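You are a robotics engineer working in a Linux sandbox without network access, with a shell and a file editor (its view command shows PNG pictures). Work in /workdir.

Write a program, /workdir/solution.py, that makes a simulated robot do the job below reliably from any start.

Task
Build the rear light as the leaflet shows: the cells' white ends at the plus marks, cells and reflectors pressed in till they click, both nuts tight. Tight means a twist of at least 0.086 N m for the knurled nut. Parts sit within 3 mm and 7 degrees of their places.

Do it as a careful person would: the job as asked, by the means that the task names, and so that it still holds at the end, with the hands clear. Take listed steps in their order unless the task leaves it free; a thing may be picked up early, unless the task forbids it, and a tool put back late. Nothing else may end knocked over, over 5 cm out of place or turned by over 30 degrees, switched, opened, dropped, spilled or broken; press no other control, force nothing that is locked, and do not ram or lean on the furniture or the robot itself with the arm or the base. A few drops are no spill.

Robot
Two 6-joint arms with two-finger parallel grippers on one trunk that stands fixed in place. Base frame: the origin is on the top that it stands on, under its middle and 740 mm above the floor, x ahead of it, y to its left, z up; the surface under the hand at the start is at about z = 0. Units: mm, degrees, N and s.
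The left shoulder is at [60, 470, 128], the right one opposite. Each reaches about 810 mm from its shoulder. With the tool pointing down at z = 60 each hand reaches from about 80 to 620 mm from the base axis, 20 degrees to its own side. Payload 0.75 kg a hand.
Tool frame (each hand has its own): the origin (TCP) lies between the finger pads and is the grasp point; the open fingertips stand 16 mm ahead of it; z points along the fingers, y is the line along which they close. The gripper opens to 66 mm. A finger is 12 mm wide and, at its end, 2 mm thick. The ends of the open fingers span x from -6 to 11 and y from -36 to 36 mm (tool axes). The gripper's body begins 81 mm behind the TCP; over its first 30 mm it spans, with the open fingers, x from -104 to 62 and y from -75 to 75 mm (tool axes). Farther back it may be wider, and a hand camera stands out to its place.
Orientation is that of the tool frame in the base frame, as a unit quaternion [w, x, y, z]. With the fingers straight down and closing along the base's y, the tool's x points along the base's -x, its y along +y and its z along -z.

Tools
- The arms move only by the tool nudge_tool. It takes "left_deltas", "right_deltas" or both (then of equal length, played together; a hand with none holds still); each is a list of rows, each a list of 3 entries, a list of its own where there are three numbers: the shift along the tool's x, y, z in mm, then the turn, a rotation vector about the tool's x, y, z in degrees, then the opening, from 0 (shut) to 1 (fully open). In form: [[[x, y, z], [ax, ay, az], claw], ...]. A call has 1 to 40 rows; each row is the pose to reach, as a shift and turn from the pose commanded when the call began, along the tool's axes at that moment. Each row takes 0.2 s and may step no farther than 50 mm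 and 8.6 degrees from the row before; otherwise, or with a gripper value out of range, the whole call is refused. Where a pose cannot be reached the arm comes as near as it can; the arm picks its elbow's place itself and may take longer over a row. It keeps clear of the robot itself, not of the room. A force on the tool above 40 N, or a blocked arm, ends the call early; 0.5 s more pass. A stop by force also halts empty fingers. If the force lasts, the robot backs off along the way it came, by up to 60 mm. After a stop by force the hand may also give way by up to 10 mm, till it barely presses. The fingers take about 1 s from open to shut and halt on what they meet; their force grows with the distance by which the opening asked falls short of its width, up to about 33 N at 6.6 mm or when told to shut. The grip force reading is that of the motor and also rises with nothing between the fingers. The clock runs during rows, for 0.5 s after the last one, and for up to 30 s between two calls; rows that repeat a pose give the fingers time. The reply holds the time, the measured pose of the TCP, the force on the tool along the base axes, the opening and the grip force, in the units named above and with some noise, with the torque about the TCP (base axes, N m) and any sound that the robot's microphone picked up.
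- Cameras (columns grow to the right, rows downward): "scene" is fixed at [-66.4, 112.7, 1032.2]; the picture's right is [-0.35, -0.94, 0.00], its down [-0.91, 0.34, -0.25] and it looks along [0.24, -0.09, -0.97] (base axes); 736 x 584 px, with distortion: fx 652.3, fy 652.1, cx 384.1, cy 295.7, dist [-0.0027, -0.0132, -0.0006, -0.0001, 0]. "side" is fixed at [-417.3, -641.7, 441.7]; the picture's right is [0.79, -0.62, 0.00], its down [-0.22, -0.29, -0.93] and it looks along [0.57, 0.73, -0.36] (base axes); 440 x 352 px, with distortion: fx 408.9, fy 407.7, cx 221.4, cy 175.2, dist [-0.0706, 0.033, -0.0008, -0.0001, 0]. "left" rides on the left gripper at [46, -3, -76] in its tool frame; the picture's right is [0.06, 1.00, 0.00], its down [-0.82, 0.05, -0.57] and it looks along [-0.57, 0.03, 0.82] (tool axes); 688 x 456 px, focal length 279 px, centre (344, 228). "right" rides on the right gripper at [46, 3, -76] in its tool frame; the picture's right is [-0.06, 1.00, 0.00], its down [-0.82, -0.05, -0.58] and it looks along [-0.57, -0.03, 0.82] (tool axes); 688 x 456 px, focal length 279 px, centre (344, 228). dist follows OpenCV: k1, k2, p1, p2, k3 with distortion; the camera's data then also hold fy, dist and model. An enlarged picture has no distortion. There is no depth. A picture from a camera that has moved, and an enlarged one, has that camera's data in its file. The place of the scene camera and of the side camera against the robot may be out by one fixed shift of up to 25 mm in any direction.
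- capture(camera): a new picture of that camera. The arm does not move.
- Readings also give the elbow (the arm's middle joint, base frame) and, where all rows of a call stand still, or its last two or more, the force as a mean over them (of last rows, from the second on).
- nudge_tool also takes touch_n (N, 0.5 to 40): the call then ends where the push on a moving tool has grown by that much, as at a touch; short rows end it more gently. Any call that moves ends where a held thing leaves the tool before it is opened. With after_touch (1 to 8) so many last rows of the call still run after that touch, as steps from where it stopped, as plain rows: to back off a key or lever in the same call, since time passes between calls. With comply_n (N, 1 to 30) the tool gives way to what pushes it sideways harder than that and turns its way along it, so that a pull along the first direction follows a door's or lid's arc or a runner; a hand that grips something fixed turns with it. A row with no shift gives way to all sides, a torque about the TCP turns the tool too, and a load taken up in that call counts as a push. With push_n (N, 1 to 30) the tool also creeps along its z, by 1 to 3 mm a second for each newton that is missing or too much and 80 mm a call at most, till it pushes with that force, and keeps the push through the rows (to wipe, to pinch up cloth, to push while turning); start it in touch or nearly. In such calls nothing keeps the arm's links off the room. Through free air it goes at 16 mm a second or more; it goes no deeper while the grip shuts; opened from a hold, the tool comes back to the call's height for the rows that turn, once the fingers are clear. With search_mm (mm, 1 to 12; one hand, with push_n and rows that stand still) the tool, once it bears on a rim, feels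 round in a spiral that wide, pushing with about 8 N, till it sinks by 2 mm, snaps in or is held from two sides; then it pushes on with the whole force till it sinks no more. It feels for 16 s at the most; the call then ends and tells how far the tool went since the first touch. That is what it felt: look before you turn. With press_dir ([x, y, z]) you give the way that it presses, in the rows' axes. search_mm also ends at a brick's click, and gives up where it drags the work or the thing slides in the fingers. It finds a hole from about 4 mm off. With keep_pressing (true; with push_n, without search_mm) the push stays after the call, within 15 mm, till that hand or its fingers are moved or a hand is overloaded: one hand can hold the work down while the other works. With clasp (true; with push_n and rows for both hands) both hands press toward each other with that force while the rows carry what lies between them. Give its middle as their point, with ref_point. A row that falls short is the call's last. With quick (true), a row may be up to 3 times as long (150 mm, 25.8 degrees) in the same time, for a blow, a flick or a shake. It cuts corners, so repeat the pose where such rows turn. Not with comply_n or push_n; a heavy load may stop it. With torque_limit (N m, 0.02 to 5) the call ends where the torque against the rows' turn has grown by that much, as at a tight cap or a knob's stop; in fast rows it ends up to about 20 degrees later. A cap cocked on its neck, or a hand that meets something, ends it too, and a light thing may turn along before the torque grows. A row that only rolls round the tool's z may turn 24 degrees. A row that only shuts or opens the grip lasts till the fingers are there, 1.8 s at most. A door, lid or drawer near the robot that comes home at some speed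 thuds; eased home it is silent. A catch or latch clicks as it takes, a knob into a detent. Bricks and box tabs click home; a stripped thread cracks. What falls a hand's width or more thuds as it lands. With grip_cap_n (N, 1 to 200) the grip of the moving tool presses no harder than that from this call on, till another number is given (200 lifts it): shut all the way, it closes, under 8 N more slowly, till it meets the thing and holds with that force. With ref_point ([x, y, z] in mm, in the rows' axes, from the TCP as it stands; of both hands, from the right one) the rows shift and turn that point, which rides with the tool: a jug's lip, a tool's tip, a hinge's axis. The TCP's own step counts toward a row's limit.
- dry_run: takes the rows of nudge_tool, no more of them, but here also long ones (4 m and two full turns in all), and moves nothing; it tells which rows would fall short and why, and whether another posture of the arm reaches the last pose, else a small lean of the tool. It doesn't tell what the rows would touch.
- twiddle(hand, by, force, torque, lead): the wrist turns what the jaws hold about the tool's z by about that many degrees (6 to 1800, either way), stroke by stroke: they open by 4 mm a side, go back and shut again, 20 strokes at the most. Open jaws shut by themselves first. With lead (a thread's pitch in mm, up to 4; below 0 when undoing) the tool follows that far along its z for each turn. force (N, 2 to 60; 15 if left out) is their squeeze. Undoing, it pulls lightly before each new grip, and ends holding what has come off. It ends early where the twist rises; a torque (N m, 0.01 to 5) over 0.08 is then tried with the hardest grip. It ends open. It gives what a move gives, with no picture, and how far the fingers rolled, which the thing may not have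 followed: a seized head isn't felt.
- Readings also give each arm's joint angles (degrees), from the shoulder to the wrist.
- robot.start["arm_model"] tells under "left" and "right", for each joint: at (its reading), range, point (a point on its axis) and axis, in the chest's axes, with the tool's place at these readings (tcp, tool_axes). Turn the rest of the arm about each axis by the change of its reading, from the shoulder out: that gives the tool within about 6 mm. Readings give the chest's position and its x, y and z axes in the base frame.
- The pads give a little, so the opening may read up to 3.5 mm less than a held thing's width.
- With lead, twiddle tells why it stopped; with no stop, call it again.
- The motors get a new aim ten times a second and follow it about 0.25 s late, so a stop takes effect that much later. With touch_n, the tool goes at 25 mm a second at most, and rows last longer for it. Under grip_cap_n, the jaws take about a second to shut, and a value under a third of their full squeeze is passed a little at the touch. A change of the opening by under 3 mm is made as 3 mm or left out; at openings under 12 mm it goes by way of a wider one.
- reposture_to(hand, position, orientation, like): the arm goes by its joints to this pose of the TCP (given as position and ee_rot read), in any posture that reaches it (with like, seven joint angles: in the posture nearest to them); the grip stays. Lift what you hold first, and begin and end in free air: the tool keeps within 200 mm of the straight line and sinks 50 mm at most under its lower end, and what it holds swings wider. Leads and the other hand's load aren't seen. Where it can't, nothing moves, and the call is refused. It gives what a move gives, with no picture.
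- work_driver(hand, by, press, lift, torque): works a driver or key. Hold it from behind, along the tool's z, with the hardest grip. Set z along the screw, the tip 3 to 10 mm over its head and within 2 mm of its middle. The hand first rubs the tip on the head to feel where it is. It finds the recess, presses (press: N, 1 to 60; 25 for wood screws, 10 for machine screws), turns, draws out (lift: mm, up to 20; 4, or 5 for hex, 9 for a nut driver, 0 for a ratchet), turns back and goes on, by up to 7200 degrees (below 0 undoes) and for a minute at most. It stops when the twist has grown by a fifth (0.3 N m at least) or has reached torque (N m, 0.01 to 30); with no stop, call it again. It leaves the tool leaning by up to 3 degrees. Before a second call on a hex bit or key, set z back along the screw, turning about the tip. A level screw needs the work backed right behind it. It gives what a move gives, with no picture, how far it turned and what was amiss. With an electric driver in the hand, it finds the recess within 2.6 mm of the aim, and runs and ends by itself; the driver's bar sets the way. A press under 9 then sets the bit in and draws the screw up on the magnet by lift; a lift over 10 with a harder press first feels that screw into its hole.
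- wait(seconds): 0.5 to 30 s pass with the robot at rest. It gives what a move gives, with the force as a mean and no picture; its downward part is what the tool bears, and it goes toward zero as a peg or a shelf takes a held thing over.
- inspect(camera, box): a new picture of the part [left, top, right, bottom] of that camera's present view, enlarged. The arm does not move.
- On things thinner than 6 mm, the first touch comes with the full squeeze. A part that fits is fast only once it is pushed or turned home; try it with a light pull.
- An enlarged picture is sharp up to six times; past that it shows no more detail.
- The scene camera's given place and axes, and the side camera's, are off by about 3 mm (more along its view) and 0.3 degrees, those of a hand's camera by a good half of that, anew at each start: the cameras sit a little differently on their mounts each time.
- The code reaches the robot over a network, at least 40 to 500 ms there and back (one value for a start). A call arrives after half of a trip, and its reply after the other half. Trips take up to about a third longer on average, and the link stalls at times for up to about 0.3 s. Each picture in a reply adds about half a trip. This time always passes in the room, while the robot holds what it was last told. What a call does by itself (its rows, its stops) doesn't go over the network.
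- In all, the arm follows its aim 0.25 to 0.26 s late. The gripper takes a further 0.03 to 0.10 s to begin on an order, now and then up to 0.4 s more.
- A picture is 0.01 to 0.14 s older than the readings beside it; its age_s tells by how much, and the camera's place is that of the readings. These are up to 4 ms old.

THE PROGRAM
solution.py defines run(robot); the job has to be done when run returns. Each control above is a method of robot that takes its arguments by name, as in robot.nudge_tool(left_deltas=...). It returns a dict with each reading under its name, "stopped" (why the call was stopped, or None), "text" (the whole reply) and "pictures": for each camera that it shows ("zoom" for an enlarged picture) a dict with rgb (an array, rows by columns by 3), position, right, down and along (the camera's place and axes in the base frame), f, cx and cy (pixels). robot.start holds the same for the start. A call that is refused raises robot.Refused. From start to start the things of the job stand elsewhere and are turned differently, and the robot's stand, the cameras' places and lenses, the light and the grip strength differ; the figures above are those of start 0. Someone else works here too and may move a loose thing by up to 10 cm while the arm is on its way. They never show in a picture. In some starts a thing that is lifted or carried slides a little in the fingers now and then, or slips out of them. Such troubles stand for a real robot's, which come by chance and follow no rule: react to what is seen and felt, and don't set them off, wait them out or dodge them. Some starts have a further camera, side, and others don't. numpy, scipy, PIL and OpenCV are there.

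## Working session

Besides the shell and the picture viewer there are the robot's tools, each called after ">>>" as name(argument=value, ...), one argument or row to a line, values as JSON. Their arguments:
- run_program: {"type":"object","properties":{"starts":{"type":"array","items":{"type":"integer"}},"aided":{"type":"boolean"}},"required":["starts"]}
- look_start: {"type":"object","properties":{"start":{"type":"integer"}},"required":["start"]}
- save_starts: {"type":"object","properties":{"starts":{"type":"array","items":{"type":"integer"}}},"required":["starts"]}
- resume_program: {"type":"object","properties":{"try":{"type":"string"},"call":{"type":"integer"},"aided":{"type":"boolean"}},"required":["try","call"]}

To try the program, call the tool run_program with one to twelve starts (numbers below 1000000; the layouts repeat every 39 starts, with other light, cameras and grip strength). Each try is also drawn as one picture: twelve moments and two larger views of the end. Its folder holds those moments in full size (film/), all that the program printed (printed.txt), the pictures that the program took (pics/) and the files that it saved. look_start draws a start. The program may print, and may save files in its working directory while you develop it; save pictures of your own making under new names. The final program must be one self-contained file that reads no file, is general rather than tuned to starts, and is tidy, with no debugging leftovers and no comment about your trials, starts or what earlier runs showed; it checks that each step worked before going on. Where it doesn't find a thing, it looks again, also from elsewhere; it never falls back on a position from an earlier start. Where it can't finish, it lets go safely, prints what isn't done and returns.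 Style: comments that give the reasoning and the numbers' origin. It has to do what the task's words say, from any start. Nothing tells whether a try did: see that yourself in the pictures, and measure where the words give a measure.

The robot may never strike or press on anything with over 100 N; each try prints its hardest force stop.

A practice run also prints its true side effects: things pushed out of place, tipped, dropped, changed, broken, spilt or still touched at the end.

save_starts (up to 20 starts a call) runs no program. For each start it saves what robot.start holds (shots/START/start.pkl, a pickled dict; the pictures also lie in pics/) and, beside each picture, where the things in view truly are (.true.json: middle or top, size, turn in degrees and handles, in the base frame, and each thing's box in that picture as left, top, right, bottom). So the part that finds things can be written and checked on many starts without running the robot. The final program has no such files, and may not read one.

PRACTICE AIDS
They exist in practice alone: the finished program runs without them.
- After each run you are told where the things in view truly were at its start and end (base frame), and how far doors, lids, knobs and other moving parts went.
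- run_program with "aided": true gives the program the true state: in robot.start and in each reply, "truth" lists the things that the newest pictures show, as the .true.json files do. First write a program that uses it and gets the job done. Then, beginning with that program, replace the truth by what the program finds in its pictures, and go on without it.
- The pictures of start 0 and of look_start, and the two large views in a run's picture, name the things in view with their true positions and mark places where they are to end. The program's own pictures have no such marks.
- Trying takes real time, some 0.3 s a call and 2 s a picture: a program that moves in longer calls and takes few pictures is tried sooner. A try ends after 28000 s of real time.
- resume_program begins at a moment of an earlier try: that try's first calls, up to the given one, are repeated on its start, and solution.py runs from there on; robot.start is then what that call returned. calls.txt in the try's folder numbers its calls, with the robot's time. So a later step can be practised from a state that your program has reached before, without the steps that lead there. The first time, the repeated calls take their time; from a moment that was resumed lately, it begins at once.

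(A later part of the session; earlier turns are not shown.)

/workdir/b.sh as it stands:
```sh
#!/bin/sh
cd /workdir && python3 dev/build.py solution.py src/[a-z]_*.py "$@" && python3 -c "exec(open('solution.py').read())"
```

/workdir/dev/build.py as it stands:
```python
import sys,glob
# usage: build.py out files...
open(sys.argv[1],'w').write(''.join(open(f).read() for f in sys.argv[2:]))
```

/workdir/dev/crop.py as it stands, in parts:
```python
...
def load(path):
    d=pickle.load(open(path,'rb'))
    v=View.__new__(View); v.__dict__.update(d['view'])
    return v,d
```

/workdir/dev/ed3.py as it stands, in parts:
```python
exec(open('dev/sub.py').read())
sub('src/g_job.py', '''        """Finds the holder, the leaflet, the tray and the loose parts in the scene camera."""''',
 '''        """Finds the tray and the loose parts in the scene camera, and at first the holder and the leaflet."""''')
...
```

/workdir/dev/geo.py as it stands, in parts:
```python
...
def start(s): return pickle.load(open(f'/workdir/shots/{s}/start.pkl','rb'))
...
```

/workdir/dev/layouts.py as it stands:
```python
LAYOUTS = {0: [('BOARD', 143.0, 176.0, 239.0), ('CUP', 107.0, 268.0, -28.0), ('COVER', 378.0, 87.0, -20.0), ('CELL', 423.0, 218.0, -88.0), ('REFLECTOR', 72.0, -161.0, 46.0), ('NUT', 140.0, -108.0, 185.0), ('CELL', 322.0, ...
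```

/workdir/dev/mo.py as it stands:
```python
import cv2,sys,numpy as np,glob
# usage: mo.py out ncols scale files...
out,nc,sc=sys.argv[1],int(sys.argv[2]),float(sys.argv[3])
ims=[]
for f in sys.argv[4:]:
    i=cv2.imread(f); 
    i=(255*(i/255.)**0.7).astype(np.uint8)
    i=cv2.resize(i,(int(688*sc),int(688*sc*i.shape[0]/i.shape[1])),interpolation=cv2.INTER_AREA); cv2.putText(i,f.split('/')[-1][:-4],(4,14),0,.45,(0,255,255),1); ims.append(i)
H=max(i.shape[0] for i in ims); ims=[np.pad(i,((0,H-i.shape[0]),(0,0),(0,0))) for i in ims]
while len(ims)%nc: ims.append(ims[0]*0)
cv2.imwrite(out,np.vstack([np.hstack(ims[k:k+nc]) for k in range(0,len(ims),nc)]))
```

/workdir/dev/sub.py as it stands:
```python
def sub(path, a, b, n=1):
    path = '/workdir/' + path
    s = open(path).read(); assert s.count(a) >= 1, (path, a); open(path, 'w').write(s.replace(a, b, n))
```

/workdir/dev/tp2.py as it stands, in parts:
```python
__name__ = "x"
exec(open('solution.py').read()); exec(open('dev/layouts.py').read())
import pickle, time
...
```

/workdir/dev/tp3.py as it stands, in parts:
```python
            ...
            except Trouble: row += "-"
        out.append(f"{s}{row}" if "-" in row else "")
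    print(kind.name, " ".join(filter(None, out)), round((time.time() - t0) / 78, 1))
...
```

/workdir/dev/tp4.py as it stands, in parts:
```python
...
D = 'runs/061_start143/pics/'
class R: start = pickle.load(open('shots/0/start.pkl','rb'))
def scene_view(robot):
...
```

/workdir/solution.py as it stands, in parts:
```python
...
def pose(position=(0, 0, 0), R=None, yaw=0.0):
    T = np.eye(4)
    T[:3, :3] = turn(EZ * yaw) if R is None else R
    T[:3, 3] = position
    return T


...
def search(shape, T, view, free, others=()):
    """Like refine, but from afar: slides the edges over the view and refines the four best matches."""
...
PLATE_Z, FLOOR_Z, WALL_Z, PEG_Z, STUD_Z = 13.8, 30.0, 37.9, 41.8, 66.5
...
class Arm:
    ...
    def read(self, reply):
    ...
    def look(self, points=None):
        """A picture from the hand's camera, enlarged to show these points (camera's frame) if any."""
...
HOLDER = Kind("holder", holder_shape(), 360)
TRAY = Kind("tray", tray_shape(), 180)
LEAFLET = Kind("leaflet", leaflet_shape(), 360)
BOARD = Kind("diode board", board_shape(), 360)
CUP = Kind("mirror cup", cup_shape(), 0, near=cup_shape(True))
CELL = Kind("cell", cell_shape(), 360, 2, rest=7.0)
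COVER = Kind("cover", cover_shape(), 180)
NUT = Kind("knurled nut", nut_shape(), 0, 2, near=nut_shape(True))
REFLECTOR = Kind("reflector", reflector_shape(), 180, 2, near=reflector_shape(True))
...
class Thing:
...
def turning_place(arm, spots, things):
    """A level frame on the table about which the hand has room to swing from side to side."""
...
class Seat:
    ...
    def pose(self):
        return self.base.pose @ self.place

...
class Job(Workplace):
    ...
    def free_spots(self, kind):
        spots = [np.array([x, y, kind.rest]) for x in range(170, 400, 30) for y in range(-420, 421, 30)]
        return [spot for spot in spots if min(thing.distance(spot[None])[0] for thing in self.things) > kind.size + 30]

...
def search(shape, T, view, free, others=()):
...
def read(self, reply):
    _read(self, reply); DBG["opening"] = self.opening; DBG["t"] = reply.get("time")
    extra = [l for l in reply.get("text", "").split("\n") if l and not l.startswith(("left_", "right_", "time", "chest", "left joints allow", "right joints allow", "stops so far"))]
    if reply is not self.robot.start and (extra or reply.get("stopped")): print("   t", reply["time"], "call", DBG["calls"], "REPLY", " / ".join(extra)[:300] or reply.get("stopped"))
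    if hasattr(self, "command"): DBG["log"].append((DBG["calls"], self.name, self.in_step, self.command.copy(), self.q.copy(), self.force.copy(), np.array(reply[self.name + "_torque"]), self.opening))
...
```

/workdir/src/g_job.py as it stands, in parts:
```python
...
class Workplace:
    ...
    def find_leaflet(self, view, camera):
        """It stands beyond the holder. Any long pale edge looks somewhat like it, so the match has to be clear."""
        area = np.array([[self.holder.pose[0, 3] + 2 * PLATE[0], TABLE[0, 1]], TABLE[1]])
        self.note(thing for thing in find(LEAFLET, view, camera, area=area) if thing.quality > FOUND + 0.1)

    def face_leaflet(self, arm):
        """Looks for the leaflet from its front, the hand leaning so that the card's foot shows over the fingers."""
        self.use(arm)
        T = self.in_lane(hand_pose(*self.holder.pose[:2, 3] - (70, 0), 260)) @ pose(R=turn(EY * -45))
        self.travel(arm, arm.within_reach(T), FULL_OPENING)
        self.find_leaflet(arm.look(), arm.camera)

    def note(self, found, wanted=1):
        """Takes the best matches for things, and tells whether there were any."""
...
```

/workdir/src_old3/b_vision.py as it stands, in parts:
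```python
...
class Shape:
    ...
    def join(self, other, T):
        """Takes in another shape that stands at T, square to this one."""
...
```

```bash
cd /workdir && python3 - <<'E'
exec(open('dev/sub.py').read())
sub('src/g_job.py', "        self.find_leaflet(arm.look(), arm.camera)\n", "        self.find_leaflet(arm.look(), arm.camera)\n        self.surveyed = False                # its drawings may have been taken for parts\n")
E
./b.sh && cat > dev/tp5.py <<'E'
__name__ = "x"
exec(open('solution.py').read()); exec(open('dev/layouts.py').read())
import pickle, time, re, sys
class R: start = pickle.load(open('shots/0/start.pkl','rb'))
FIX = {}
for l in open('dev/lf0.txt').read().split("\n") + open('dev/lf1.txt').read().split("\n"):
    if not l: continue
    s = int(l.split()[0]); h = eval(re.search(r"holder (\[.*?\])", l).group(1)); f = eval(l.split("found ")[1])[0]
    if f[2] > 0.7: FIX[s % 39] = (h, f)
print(len(FIX))
def job_for(s, after):
    job = Job(R); h, f = FIX[s]
    job.holder = Thing(HOLDER, pose((*h, 0)))
    job.fixed += [job.holder, Thing(LEAFLET, pose((*f[0], 0), yaw=f[1])), Thing(TRAY, pose((h[0] + 60, h[1] + 220, 0)))]
    order = [BOARD, CUP, CELL, COVER, NUT, REFLECTOR]
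    job.loose = [Thing(globals()[k], pose((x, y, globals()[k].rest), yaw=yaw)) for k, x, y, yaw in LAYOUTS[s] if order.index(globals()[k]) > order.index(after)]
    if order.index(after) > 3: job.fitted = [Thing(COVER, pose((*h, WALL_Z)))]
    return job
for kind in ((BOARD,), (NUT,))[int(sys.argv[1])]:
    out = []
    for s in sorted(FIX):
        job = job_for(s, kind); row = ""
        for arm in job.arms:
            try: F = turning_place(arm, job.free_spots(kind.fallen), job.things); row += "+"
            except Trouble: row += "-"
        out.append(f"{s}{row}" if "-" in row else "")
    print(kind.name, "without a place:", " ".join(filter(None, out)))
E
(OMP_NUM_THREADS=1 timeout 560 python3 dev/tp5.py 0 & OMP_NUM_THREADS=1 timeout 560 python3 dev/tp5.py 1; wait); awk 'length>120' solution.py
```

```text
39
diode board without a place: 
39
knurled nut without a place: 
```

```bash
cd /workdir && python3 dev/mo.py dev/a.png 3 0.62 $(for s in 140 141 145; do ls runs/061_start$s/pics/*_right.png | sort | sed -n 4p; done) $(for s in 140 141 145; do ls runs/061_start$s/pics/*_zoom.png | sort | tail -1; done)
```

```text
(no output)
```

View /workdir/dev/a.png

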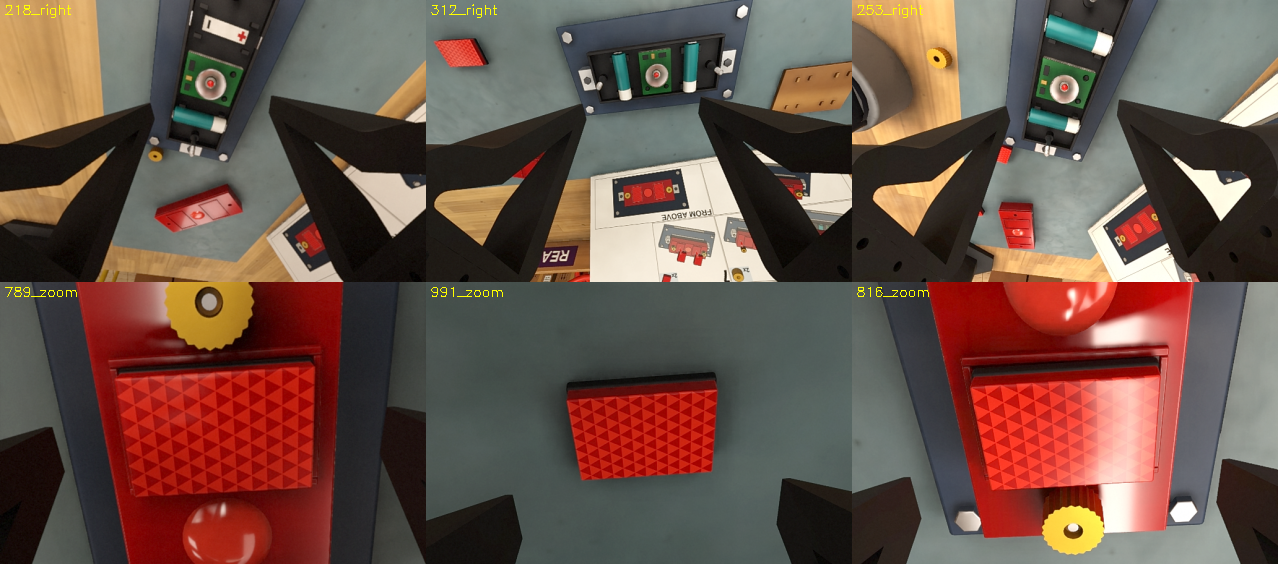

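```bash
cd /workdir && ./b.sh && grep -c -i -E "DBG|pickle" solution.py; cp solution.py dev/solution_v14.py && rm -rf src_old14 && cp -r src src_old14
```

```text
0
```

>>> run_program(
  starts=[143,140],
)

```text
start 143: the program ran to its end; ended at 1400 s after 705 calls; force stops 0; side effects: none; picture: runs/065_start143/film.png
truly, at the start (base frame, mm): diode board middle [198.0, 196.0, 7.0], turned -90.0 degrees; mirror cup middle [382.0, 297.0, 5.0], turned -21.0 degrees; light cover middle [377.0, -330.0, 11.0], turned 67.0 degrees; battery cell middle [262.0, 231.0, 7.0], turned -166.0 degrees; prism reflector middle [37.0, -194.0, 5.0], turned -62.0 degrees; knurled nut middle [294.0, -132.0, 6.0], turned -44.0 degrees; battery cell middle [231.0, 123.0, 7.0], turned 89.0 degrees; prism reflector middle [212.0, -353.0, 5.0], turned -24.0 degrees; knurled nut middle [190.0, -156.0, 6.0], turned 8.0 degrees; rear light leaflet middle [558.0, 83.0, 133.0], turned -82.0 degrees
truly, at the end (base frame, mm): diode board middle [310.0, 10.0, 37.0], turned -90.0 degrees; mirror cup middle [310.0, 10.0, 44.0], turned -66.0 degrees; light cover middle [311.0, 11.0, 49.0], turned 90.0 degrees; battery cell middle [310.0, -28.0, 39.0], turned -90.0 degrees; prism reflector middle [311.0, -22.0, 62.0], turned -89.0 degrees; knurled nut middle [310.0, -51.0, 63.0], turned -27.0 degrees; battery cell middle [310.0, 48.0, 40.0], turned -90.0 degrees; prism reflector middle [311.0, 43.0, 62.0], turned 90.0 degrees; knurled nut middle [310.0, 71.0, 63.0], turned 40.0 degrees; scrap tray middle [265.0, 900.0, 15.0], turned -90.0 degrees; rusty sprocket middle [400.0, 920.0, 6.0], turned -80.0 degrees

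start 140: the program ran to its end; ended at 1488 s after 833 calls; force stops 0; side effects: none; picture: runs/065_start140/film.png
truly, at the start (base frame, mm): diode board middle [413.0, 96.0, 7.0], turned 40.0 degrees; mirror cup middle [345.0, 168.0, 5.0], turned -170.0 degrees; light cover middle [353.0, -218.0, 11.0], turned 45.0 degrees; battery cell middle [571.0, 191.0, 7.0], turned -89.0 degrees; prism reflector middle [51.0, -224.0, 5.0], turned 43.0 degrees; knurled nut middle [268.0, -114.0, 6.0], turned 104.0 degrees; battery cell middle [466.0, 193.0, 7.0], turned 83.0 degrees; prism reflector middle [156.0, -321.0, 5.0], turned -65.0 degrees; knurled nut middle [183.0, -135.0, 6.0], turned 6.0 degrees; rear light leaflet middle [632.0, -78.0, 133.0], turned -95.0 degrees
truly, at the end (base frame, mm): diode board middle [310.0, 10.0, 37.0], turned -90.0 degrees; light cover middle [310.0, 10.0, 49.0], turned 90.0 degrees; battery cell middle [311.0, -28.0, 39.0], turned -90.0 degrees; prism reflector middle [310.0, -23.0, 62.0], turned 91.0 degrees; knurled nut middle [310.0, -51.0, 63.0], turned 42.0 degrees; battery cell middle [310.0, 48.0, 39.0], turned -90.0 degrees; prism reflector middle [309.0, 42.0, 62.0], turned 90.0 degrees; knurled nut middle [310.0, 71.0, 63.0], turned 9.0 degrees; scrap tray middle [265.0, 900.0, 15.0], turned -90.0 degrees; rusty sprocket middle [400.0, 920.0, 6.0], turned -80.0 degrees
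trouble: the fingers did not shut on the knurled nut
```

```bash
cd /workdir && cmp solution.py dev/solution_v14.py && echo same
```

```text
same
```

>>> run_program(
  starts=[148,149,150,151,152,153,154,155,156,157,158,159],
)

```text
start 148: the program ran to its end; ended at 1238 s after 1079 calls; force stops 0; side effects: none; picture: runs/066_start148/film.png
truly, at the start (base frame, mm): diode board middle [339.0, -77.0, 7.0], turned -17.0 degrees; mirror cup middle [486.0, 210.0, 5.0], turned 42.0 degrees; light cover middle [336.0, -376.0, 11.0], turned -83.0 degrees; battery cell middle [446.0, 140.0, 7.0], turned -80.0 degrees; prism reflector middle [126.0, -325.0, 5.0], turned 173.0 degrees; knurled nut middle [201.0, -186.0, 6.0], turned -169.0 degrees; battery cell middle [389.0, 39.0, 7.0], turned 5.0 degrees; prism reflector middle [208.0, -444.0, 5.0], turned 10.0 degrees; knurled nut middle [123.0, -213.0, 6.0], turned 48.0 degrees; carrier clip box middle [660.0, 450.0, 55.0], turned -88.0 degrees; lens wipe box middle [660.0, 325.0, 38.0], turned -94.0 degrees; rear light leaflet middle [566.0, -146.0, 133.0], turned -104.0 degrees
truly, at the end (base frame, mm): diode board middle [261.0, -40.0, 37.0], turned -90.0 degrees; mirror cup middle [261.0, -40.0, 44.0], turned 119.0 degrees; light cover middle [260.0, -41.0, 49.0], turned 90.0 degrees; battery cell middle [260.0, -78.0, 40.0], turned -90.0 degrees; prism reflector middle [260.0, -8.0, 62.0], turned 90.0 degrees; knurled nut middle [260.0, 21.0, 63.0], turned 153.0 degrees; battery cell middle [260.0, -2.0, 39.0], turned -90.0 degrees; prism reflector middle [260.0, -73.0, 62.0], turned 90.0 degrees; knurled nut middle [260.0, -101.0, 63.0], turned 67.0 degrees
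trouble: the mirror cup is not where it was seen

start 149: the program ran to its end; ended at 1271 s after 718 calls; force stops 0; side effects: none; picture: runs/066_start149/film.png
truly, at the start (base frame, mm): diode board middle [199.0, 235.0, 7.0], turned -26.0 degrees; mirror cup middle [304.0, 369.0, 5.0], turned 68.0 degrees; light cover middle [334.0, -319.0, 11.0], turned 121.0 degrees; battery cell middle [192.0, 158.0, 7.0], turned -46.0 degrees; prism reflector middle [55.0, -168.0, 5.0], turned -5.0 degrees; knurled nut middle [174.0, -83.0, 6.0], turned -136.0 degrees; battery cell middle [391.0, 36.0, 7.0], turned -62.0 degrees; prism reflector middle [230.0, -401.0, 5.0], turned -115.0 degrees; knurled nut middle [290.0, -194.0, 6.0], turned -65.0 degrees; rear light leaflet middle [572.0, 61.0, 133.0], turned -99.0 degrees
truly, at the end (base frame, mm): diode board middle [310.0, 10.0, 37.0], turned -90.0 degrees; mirror cup middle [310.0, 9.0, 44.0], turned 68.0 degrees; light cover middle [310.0, 11.0, 49.0], turned -90.0 degrees; battery cell middle [310.0, -28.0, 39.0], turned -90.0 degrees; prism reflector middle [310.0, -22.0, 62.0], turned 90.0 degrees; knurled nut middle [310.0, 71.0, 63.0], turned -135.0 degrees; battery cell middle [310.0, 48.0, 39.0], turned -90.0 degrees; prism reflector middle [310.0, 43.0, 62.0], turned -90.0 degrees; knurled nut middle [310.0, -51.0, 63.0], turned 131.0 degrees
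trouble: the fingers did not come level with the knurled nut

start 150: the program ran to its end; ended at 1127 s after 693 calls; force stops 0; side effects: none; picture: runs/066_start150/film.png
truly, at the start (base frame, mm): diode board middle [318.0, 150.0, 7.0], turned 89.0 degrees; mirror cup middle [281.0, 253.0, 5.0], turned 44.0 degrees; light cover middle [326.0, -260.0, 11.0], turned -152.0 degrees; battery cell middle [415.0, 305.0, 7.0], turned 90.0 degrees; prism reflector middle [85.0, -242.0, 5.0], turned 127.0 degrees; knurled nut middle [207.0, -68.0, 6.0], turned 17.0 degrees; battery cell middle [377.0, 167.0, 11.0], turned 170.0 degrees; prism reflector middle [207.0, -370.0, 5.0], turned 133.0 degrees; knurled nut middle [285.0, -105.0, 6.0], turned -80.0 degrees; rear light leaflet middle [614.0, 90.0, 133.0], turned -82.0 degrees
truly, at the end (base frame, mm): diode board middle [310.0, 11.0, 37.0], turned -90.0 degrees; mirror cup middle [309.0, 10.0, 44.0], turned 43.0 degrees; light cover middle [311.0, 9.0, 49.0], turned -90.0 degrees; battery cell middle [310.0, 48.0, 39.0], turned -90.0 degrees; prism reflector middle [311.0, 42.0, 62.0], turned 90.0 degrees; knurled nut middle [310.0, 71.0, 63.0], turned -149.0 degrees; battery cell middle [310.0, -28.0, 39.0], turned -90.0 degrees; prism reflector middle [311.0, -23.0, 62.0], turned -90.0 degrees; knurled nut middle [310.0, -51.0, 63.0], turned -94.0 degrees

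start 151: the program ran to its end; ended at 1021 s after 715 calls; force stops 0; side effects: none; picture: runs/066_start151/film.png
truly, at the start (base frame, mm): diode board middle [368.0, 52.0, 7.0], turned -36.0 degrees; mirror cup middle [244.0, 299.0, 5.0], turned 120.0 degrees; light cover middle [301.0, -337.0, 11.0], turned 31.0 degrees; battery cell middle [299.0, 153.0, 7.0], turned 118.0 degrees; prism reflector middle [35.0, -207.0, 5.0], turned -124.0 degrees; knurled nut middle [303.0, -173.0, 6.0], turned -152.0 degrees; battery cell middle [371.0, 127.0, 7.0], turned -26.0 degrees; prism reflector middle [108.0, -329.0, 5.0], turned 27.0 degrees; knurled nut middle [235.0, -215.0, 6.0], turned -158.0 degrees; rear light leaflet middle [523.0, -46.0, 133.0], turned -85.0 degrees
truly, at the end (base frame, mm): diode board middle [210.0, 10.0, 37.0], turned -90.0 degrees; mirror cup middle [209.0, 10.0, 44.0], turned 76.0 degrees; light cover middle [210.0, 11.0, 49.0], turned 90.0 degrees; battery cell middle [210.0, -28.0, 39.0], turned -90.0 degrees; prism reflector middle [210.0, -22.0, 62.0], turned -90.0 degrees; knurled nut middle [210.0, 71.0, 63.0], turned 178.0 degrees; battery cell middle [209.0, 48.0, 39.0], turned -90.0 degrees; prism reflector middle [210.0, 43.0, 62.0], turned -90.0 degrees; knurled nut middle [210.0, -51.0, 63.0], turned -138.0 degrees; rusty sprocket middle [300.0, 920.0, 6.0], turned -80.0 degrees; carrier clip box middle [610.0, 500.0, 55.0], turned -88.0 degrees; scrap tray middle [165.0, 900.0, 15.0], turned -90.0 degrees

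start 152: the program ran to its end; ended at 1302 s after 970 calls; force stops 0; side effects: none; picture: runs/066_start152/film.png
truly, at the start (base frame, mm): diode board middle [401.0, 55.0, 7.0], turned 60.0 degrees; mirror cup middle [215.0, 359.0, 5.0], turned -26.0 degrees; light cover middle [296.0, -146.0, 11.0], turned 23.0 degrees; battery cell middle [417.0, 206.0, 7.0], turned -167.0 degrees; prism reflector middle [27.0, -149.0, 5.0], turned 71.0 degrees; knurled nut middle [167.0, -23.0, 6.0], turned -105.0 degrees; battery cell middle [363.0, 134.0, 7.0], turned -52.0 degrees; prism reflector middle [285.0, -326.0, 5.0], turned -38.0 degrees; knurled nut middle [144.0, -116.0, 6.0], turned 88.0 degrees; rear light leaflet middle [578.0, 120.0, 133.0], turned -93.0 degrees
truly, at the end (base frame, mm): diode board middle [260.0, 59.0, 37.0], turned -90.0 degrees; mirror cup middle [260.0, 59.0, 44.0], turned -26.0 degrees; light cover middle [260.0, 61.0, 49.0], turned 90.0 degrees; battery cell middle [260.0, 22.0, 39.0], turned -90.0 degrees; prism reflector middle [260.0, 93.0, 62.0], turned 90.0 degrees; knurled nut middle [260.0, 121.0, 63.0], turned -83.0 degrees; battery cell middle [260.0, 98.0, 39.0], turned -90.0 degrees; prism reflector middle [261.0, 28.0, 62.0], turned 90.0 degrees; knurled nut middle [260.0, -1.0, 63.0], turned 105.0 degrees; scrap tray middle [215.0, 950.0, 15.0], turned -90.0 degrees; carrier clip box middle [660.0, 550.0, 55.0], turned -88.0 degrees; rusty sprocket middle [350.0, 970.0, 6.0], turned -80.0 degrees
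trouble: the diode board is not where it was seen

start 153: the program ran to its end; ended at 1432 s after 1033 calls; force stops 0; side effects: none; picture: runs/066_start153/film.png
truly, at the start (base frame, mm): diode board middle [252.0, 161.0, 7.0], turned 122.0 degrees; mirror cup middle [261.0, 255.0, 5.0], turned -19.0 degrees; light cover middle [325.0, -174.0, 11.0], turned -8.0 degrees; battery cell middle [415.0, 134.0, 7.0], turned 96.0 degrees; prism reflector middle [178.0, -263.0, 5.0], turned 82.0 degrees; knurled nut middle [186.0, -71.0, 6.0], turned 22.0 degrees; battery cell middle [436.0, -32.0, 7.0], turned -51.0 degrees; prism reflector middle [119.0, -326.0, 5.0], turned 158.0 degrees; knurled nut middle [96.0, -106.0, 6.0], turned 131.0 degrees; rear light leaflet middle [606.0, -53.0, 133.0], turned -95.0 degrees
truly, at the end (base frame, mm): diode board middle [310.0, 10.0, 37.0], turned -90.0 degrees; mirror cup middle [310.0, 10.0, 44.0], turned -19.0 degrees; light cover middle [310.0, 9.0, 49.0], turned 90.0 degrees; battery cell middle [310.0, 48.0, 39.0], turned -88.0 degrees; prism reflector middle [309.0, -23.0, 62.0], turned 90.0 degrees; knurled nut middle [310.0, 71.0, 63.0], turned -139.0 degrees; battery cell middle [309.0, -28.0, 40.0], turned -90.0 degrees; prism reflector middle [310.0, 42.0, 62.0], turned -90.0 degrees; knurled nut middle [310.0, -51.0, 63.0], turned 132.0 degrees

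start 154: the program ran to its end; ended at 1305 s after 734 calls; force stops 0; side effects: none; picture: runs/066_start154/film.png
truly, at the start (base frame, mm): diode board middle [466.0, -6.0, 7.0], turned -6.0 degrees; mirror cup middle [230.0, 192.0, 5.0], turned 107.0 degrees; light cover middle [339.0, -246.0, 11.0], turned 144.0 degrees; battery cell middle [480.0, 242.0, 7.0], turned -112.0 degrees; prism reflector middle [133.0, -205.0, 5.0], turned -130.0 degrees; knurled nut middle [211.0, -161.0, 6.0], turned 13.0 degrees; battery cell middle [435.0, 181.0, 7.0], turned 145.0 degrees; prism reflector middle [124.0, -329.0, 5.0], turned -138.0 degrees; knurled nut middle [144.0, -97.0, 6.0], turned -69.0 degrees; rear light leaflet middle [615.0, -90.0, 133.0], turned -86.0 degrees
truly, at the end (base frame, mm): diode board middle [310.0, 11.0, 37.0], turned -93.0 degrees; mirror cup middle [310.0, 11.0, 44.0], turned 106.0 degrees; light cover middle [310.0, 10.0, 49.0], turned -90.0 degrees; battery cell middle [311.0, 48.0, 39.0], turned -90.0 degrees; prism reflector middle [310.0, -22.0, 62.0], turned -90.0 degrees; knurled nut middle [310.0, -51.0, 63.0], turned 15.0 degrees; battery cell middle [309.0, -28.0, 39.0], turned -90.0 degrees; prism reflector middle [310.0, 43.0, 62.0], turned 89.0 degrees; knurled nut middle [310.0, 71.0, 63.0], turned -68.0 degrees
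trouble: stopped in row 8 (right hand): the held thing left the tool; the commanded pose is now the measured one

start 155: the program ran to its end; ended at 1126 s after 716 calls; force stops 0; side effects: none; picture: runs/066_start155/film.png
truly, at the start (base frame, mm): diode board middle [407.0, -35.0, 7.0], turned 58.0 degrees; mirror cup middle [184.0, 324.0, 5.0], turned -180.0 degrees; light cover middle [336.0, -189.0, 11.0], turned -94.0 degrees; battery cell middle [444.0, 315.0, 7.0], turned 110.0 degrees; prism reflector middle [408.0, -354.0, 5.0], turned -139.0 degrees; knurled nut middle [238.0, -143.0, 6.0], turned -166.0 degrees; battery cell middle [363.0, 188.0, 13.0], turned 145.0 degrees; prism reflector middle [268.0, -444.0, 5.0], turned 127.0 degrees; knurled nut middle [272.0, -284.0, 6.0], turned 122.0 degrees; rear light leaflet middle [579.0, -30.0, 133.0], turned -89.0 degrees
truly, at the end (base frame, mm): diode board middle [309.0, 10.0, 37.0], turned -90.0 degrees; mirror cup middle [309.0, 10.0, 44.0], turned -150.0 degrees; light cover middle [310.0, 10.0, 49.0], turned -89.0 degrees; battery cell middle [310.0, -28.0, 39.0], turned -90.0 degrees; prism reflector middle [310.0, -23.0, 62.0], turned -89.0 degrees; knurled nut middle [310.0, 71.0, 63.0], turned -121.0 degrees; battery cell middle [310.0, 48.0, 39.0], turned -90.0 degrees; prism reflector middle [310.0, 42.0, 62.0], turned -90.0 degrees; knurled nut middle [310.0, -51.0, 63.0], turned 60.0 degrees; scrap tray middle [265.0, 900.0, 15.0], turned -90.0 degrees; rusty sprocket middle [400.0, 920.0, 6.0], turned -80.0 degrees
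trouble: the mirror cup is not where it was seen

start 156: the program ran to its end; ended at 1473 s after 1033 calls; force stops 0; side effects: none; picture: runs/066_start156/film.png
truly, at the start (base frame, mm): diode board middle [143.0, 176.0, 7.0], turned 149.0 degrees; mirror cup middle [107.0, 268.0, 5.0], turned -118.0 degrees; light cover middle [378.0, 87.0, 11.0], turned -110.0 degrees; battery cell middle [423.0, 218.0, 7.0], turned -178.0 degrees; prism reflector middle [72.0, -161.0, 5.0], turned -44.0 degrees; knurled nut middle [140.0, -108.0, 6.0], turned 95.0 degrees; battery cell middle [322.0, 277.0, 13.0], turned -100.0 degrees; prism reflector middle [75.0, -329.0, 5.0], turned 42.0 degrees; knurled nut middle [256.0, -170.0, 6.0], turned 80.0 degrees; rear light leaflet middle [588.0, 78.0, 133.0], turned -95.0 degrees
truly, at the end (base frame, mm): mirror cup middle [260.0, 60.0, 44.0], turned -118.0 degrees; light cover middle [261.0, 61.0, 49.0], turned 90.0 degrees; battery cell middle [261.0, 98.0, 39.0], turned -90.0 degrees; prism reflector middle [261.0, 28.0, 62.0], turned 90.0 degrees; knurled nut middle [260.0, 121.0, 63.0], turned 148.0 degrees; battery cell middle [260.0, 22.0, 39.0], turned -90.0 degrees; prism reflector middle [261.0, 93.0, 62.0], turned -90.0 degrees; knurled nut middle [260.0, -1.0, 63.0], turned -98.0 degrees; scrap tray middle [215.0, 950.0, 15.0], turned -90.0 degrees; carrier clip box middle [660.0, 550.0, 55.0], turned -88.0 degrees

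start 157: the program ran to its end; ended at 1151 s after 692 calls; force stops 0; side effects: none; picture: runs/066_start157/film.png
truly, at the start (base frame, mm): diode board middle [103.0, 253.0, 7.0], turned 53.0 degrees; mirror cup middle [328.0, 351.0, 5.0], turned 179.0 degrees; light cover middle [293.0, -103.0, 11.0], turned -103.0 degrees; battery cell middle [369.0, 57.0, 7.0], turned -38.0 degrees; prism reflector middle [52.0, -264.0, 5.0], turned -22.0 degrees; knurled nut middle [69.0, -170.0, 6.0], turned 59.0 degrees; battery cell middle [101.0, 127.0, 7.0], turned 98.0 degrees; prism reflector middle [162.0, -319.0, 5.0], turned -176.0 degrees; knurled nut middle [126.0, -125.0, 6.0], turned -46.0 degrees; rear light leaflet middle [527.0, -7.0, 133.0], turned -90.0 degrees; lens wipe box middle [610.0, 375.0, 38.0], turned -94.0 degrees
truly, at the end (base frame, mm): diode board middle [209.0, 10.0, 37.0], turned -90.0 degrees; mirror cup middle [209.0, 9.0, 44.0], turned 179.0 degrees; light cover middle [210.0, 9.0, 49.0], turned -90.0 degrees; battery cell middle [209.0, -28.0, 39.0], turned -90.0 degrees; prism reflector middle [210.0, 42.0, 62.0], turned 90.0 degrees; knurled nut middle [210.0, 71.0, 63.0], turned 137.0 degrees; prism reflector middle [209.0, -23.0, 62.0], turned -90.0 degrees; knurled nut middle [210.0, -51.0, 63.0], turned -52.0 degrees; carrier clip box middle [610.0, 500.0, 55.0], turned -88.0 degrees; scrap tray middle [165.0, 900.0, 15.0], turned -90.0 degrees

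start 158: the program ran to its end; ended at 1213 s after 744 calls; force stops 0; side effects: none; picture: runs/066_start158/film.png
truly, at the start (base frame, mm): diode board middle [429.0, 39.0, 7.0], turned 11.0 degrees; mirror cup middle [235.0, 299.0, 5.0], turned -20.0 degrees; light cover middle [406.0, -202.0, 11.0], turned -126.0 degrees; battery cell middle [382.0, 134.0, 7.0], turned 94.0 degrees; prism reflector middle [239.0, -115.0, 5.0], turned -11.0 degrees; knurled nut middle [222.0, -51.0, 6.0], turned 70.0 degrees; battery cell middle [288.0, 188.0, 7.0], turned -5.0 degrees; prism reflector middle [282.0, -415.0, 5.0], turned -91.0 degrees; knurled nut middle [123.0, -63.0, 6.0], turned 92.0 degrees; rear light leaflet middle [629.0, -35.0, 133.0], turned -83.0 degrees
truly, at the end (base frame, mm): diode board middle [311.0, 11.0, 37.0], turned -90.0 degrees; mirror cup middle [311.0, 10.0, 44.0], turned -22.0 degrees; light cover middle [311.0, 9.0, 49.0], turned -90.0 degrees; battery cell middle [311.0, -28.0, 39.0], turned -90.0 degrees; prism reflector middle [311.0, 42.0, 62.0], turned 90.0 degrees; knurled nut middle [310.0, 71.0, 63.0], turned 141.0 degrees; battery cell middle [310.0, 48.0, 39.0], turned -90.0 degrees; prism reflector middle [311.0, -23.0, 62.0], turned 90.0 degrees; knurled nut middle [310.0, -51.0, 63.0], turned 48.0 degrees
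trouble: the fingers did not shut on the knurled nut

start 159: the program ran to its end; ended at 1241 s after 696 calls; force stops 0; side effects: none; picture: runs/066_start159/film.png
truly, at the start (base frame, mm): diode board middle [346.0, 37.0, 7.0], turned -55.0 degrees; mirror cup middle [240.0, 216.0, 5.0], turned -175.0 degrees; light cover middle [384.0, -92.0, 11.0], turned -137.0 degrees; battery cell middle [298.0, 227.0, 13.0], turned -37.0 degrees; prism reflector middle [366.0, -208.0, 5.0], turned 69.0 degrees; knurled nut middle [71.0, -153.0, 6.0], turned -61.0 degrees; battery cell middle [386.0, 124.0, 7.0], turned -172.0 degrees; prism reflector middle [281.0, -327.0, 5.0], turned -87.0 degrees; knurled nut middle [81.0, -208.0, 6.0], turned -122.0 degrees; rear light leaflet middle [606.0, -26.0, 133.0], turned -90.0 degrees
truly, at the end (base frame, mm): diode board middle [260.0, 10.0, 37.0], turned -90.0 degrees; mirror cup middle [259.0, 10.0, 44.0], turned -179.0 degrees; light cover middle [260.0, 10.0, 49.0], turned -90.0 degrees; battery cell middle [260.0, 48.0, 39.0], turned -90.0 degrees; prism reflector middle [260.0, -22.0, 62.0], turned 90.0 degrees; knurled nut middle [260.0, 71.0, 63.0], turned 19.0 degrees; battery cell middle [261.0, -28.0, 40.0], turned -90.0 degrees; prism reflector middle [260.0, 43.0, 62.0], turned 90.0 degrees; knurled nut middle [260.0, -51.0, 63.0], turned 73.0 degrees; rusty sprocket middle [350.0, 920.0, 6.0], turned -80.0 degrees; carrier clip box middle [660.0, 500.0, 55.0], turned -88.0 degrees
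trouble: the fingers did not shut on the mirror cup
```

```bash
cd /workdir && pick() { ls $1/pics | grep _right.png | sort -n | sed -n "$2p" | sed "s|^|$1/pics/|"; }; python3 dev/mo.py dev/a.png 3 0.62 $(pick runs/066_start156 4) $(pick runs/066_start157 4) $(pick runs/065_start140 4) $(pick runs/066_start156 8) $(pick runs/066_start157 8) $(pick runs/065_start140 8); cmp solution.py dev/solution_v14.py && echo same; cmp solution.py runs/066_start159/solution.py && echo "as run"
```

```text
same
as run
```

View /workdir/dev/a.png

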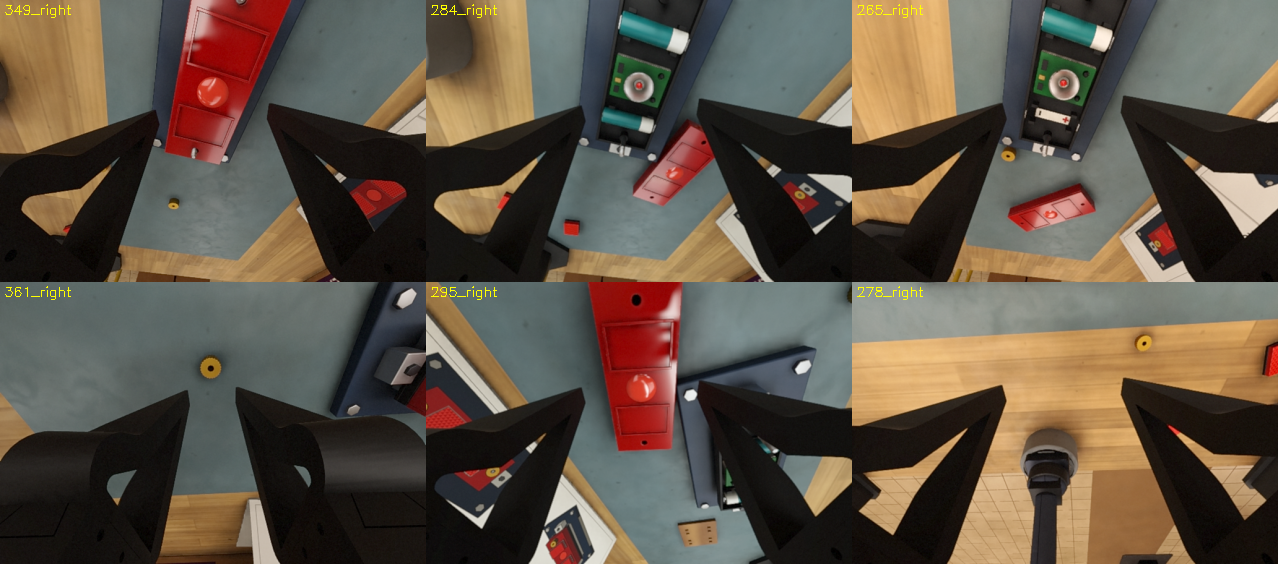

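View /workdir/runs/066_start154/film.png

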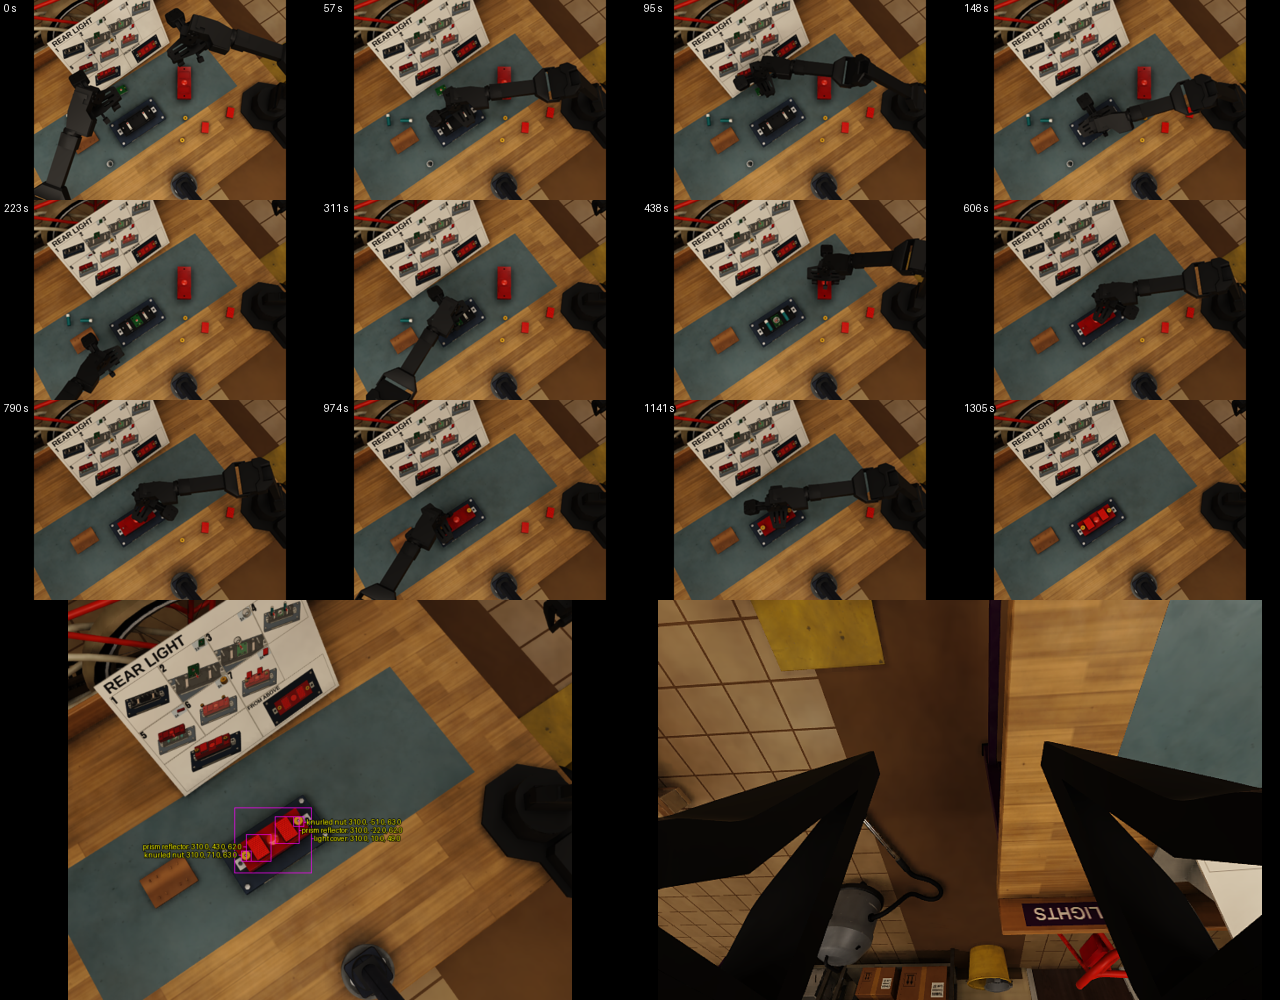

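```bash
cd /workdir && python3 dev/mo.py dev/a.png 3 0.62 $(ls runs/066_start156/pics | grep _left.png | sort -n | awk -F_ '$1<340' | tail -6 | sed 's|^|runs/066_start156/pics/|'); awk 'length>120' solution.py | wc -l; grep -n -i -E "DBG|pickle|open\(|truth|imwrite|trial|start [0-9]|earlier run" solution.py; sed -n 1,22p solution.py; grep -n "print(" solution.py
```

```text
0
"""Builds the rear light: diode board, mirror cup, two cells, cover, two nuts, two reflectors.

The parts fit to under a millimetre, while the arms' readings are off by several. So the holder is the
yardstick: each arm learns its errors by looking at it, and every part is measured by the hand's camera
on the table, again between the fingers, and once more in its place. A cell or reflector is done when
it is heard to click, a nut when it withstands the twist in a fresh grip. After any trouble the hand
comes free, what is in doubt is looked for anew, and the step is tried again; a part that has
slipped from the fingers and lies overturned is first rolled back.
"""
import functools
import itertools
import math
import re

import cv2
import numpy as np
from scipy.spatial.transform import Rotation

# ----------------------------------------------------------------------------------------
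# Geometry. Poses are 4 x 4 matrices; lengths are in mm and angles in degrees throughout.
# ----------------------------------------------------------------------------------------
EX, EY, EZ = np.eye(3)
2002:                print(f"trouble: {trouble}")
2033:                print(f"not done: {kind.name} ({done} of {len(places)} fitted)")
2041:        print("not done: the hand is not clear of the work")
```

View /workdir/dev/a.png

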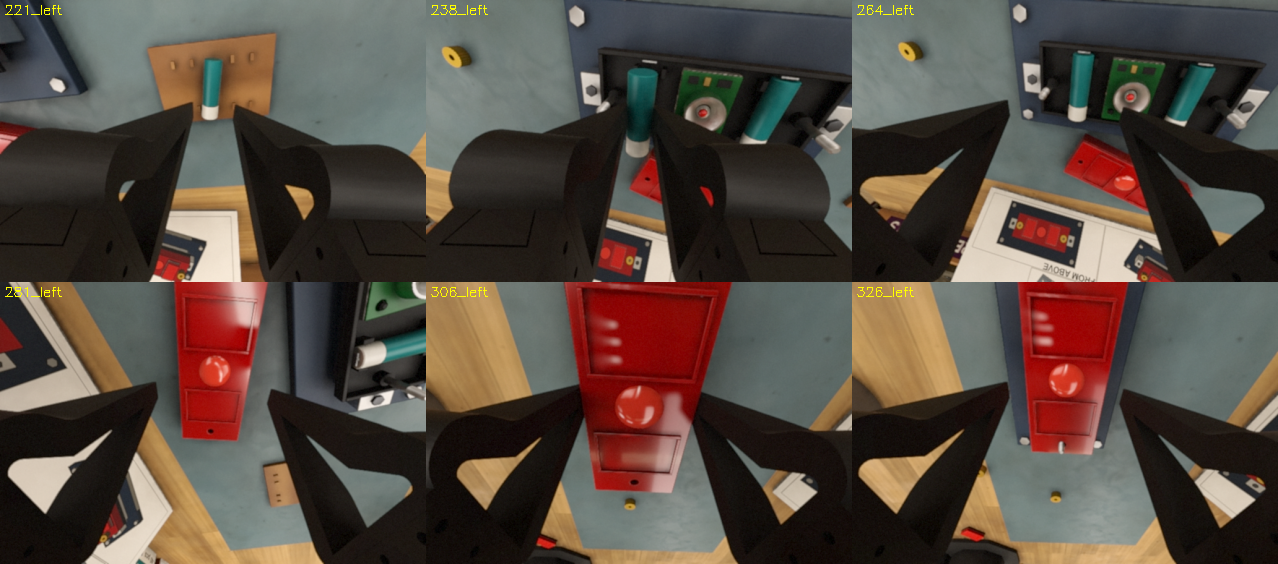

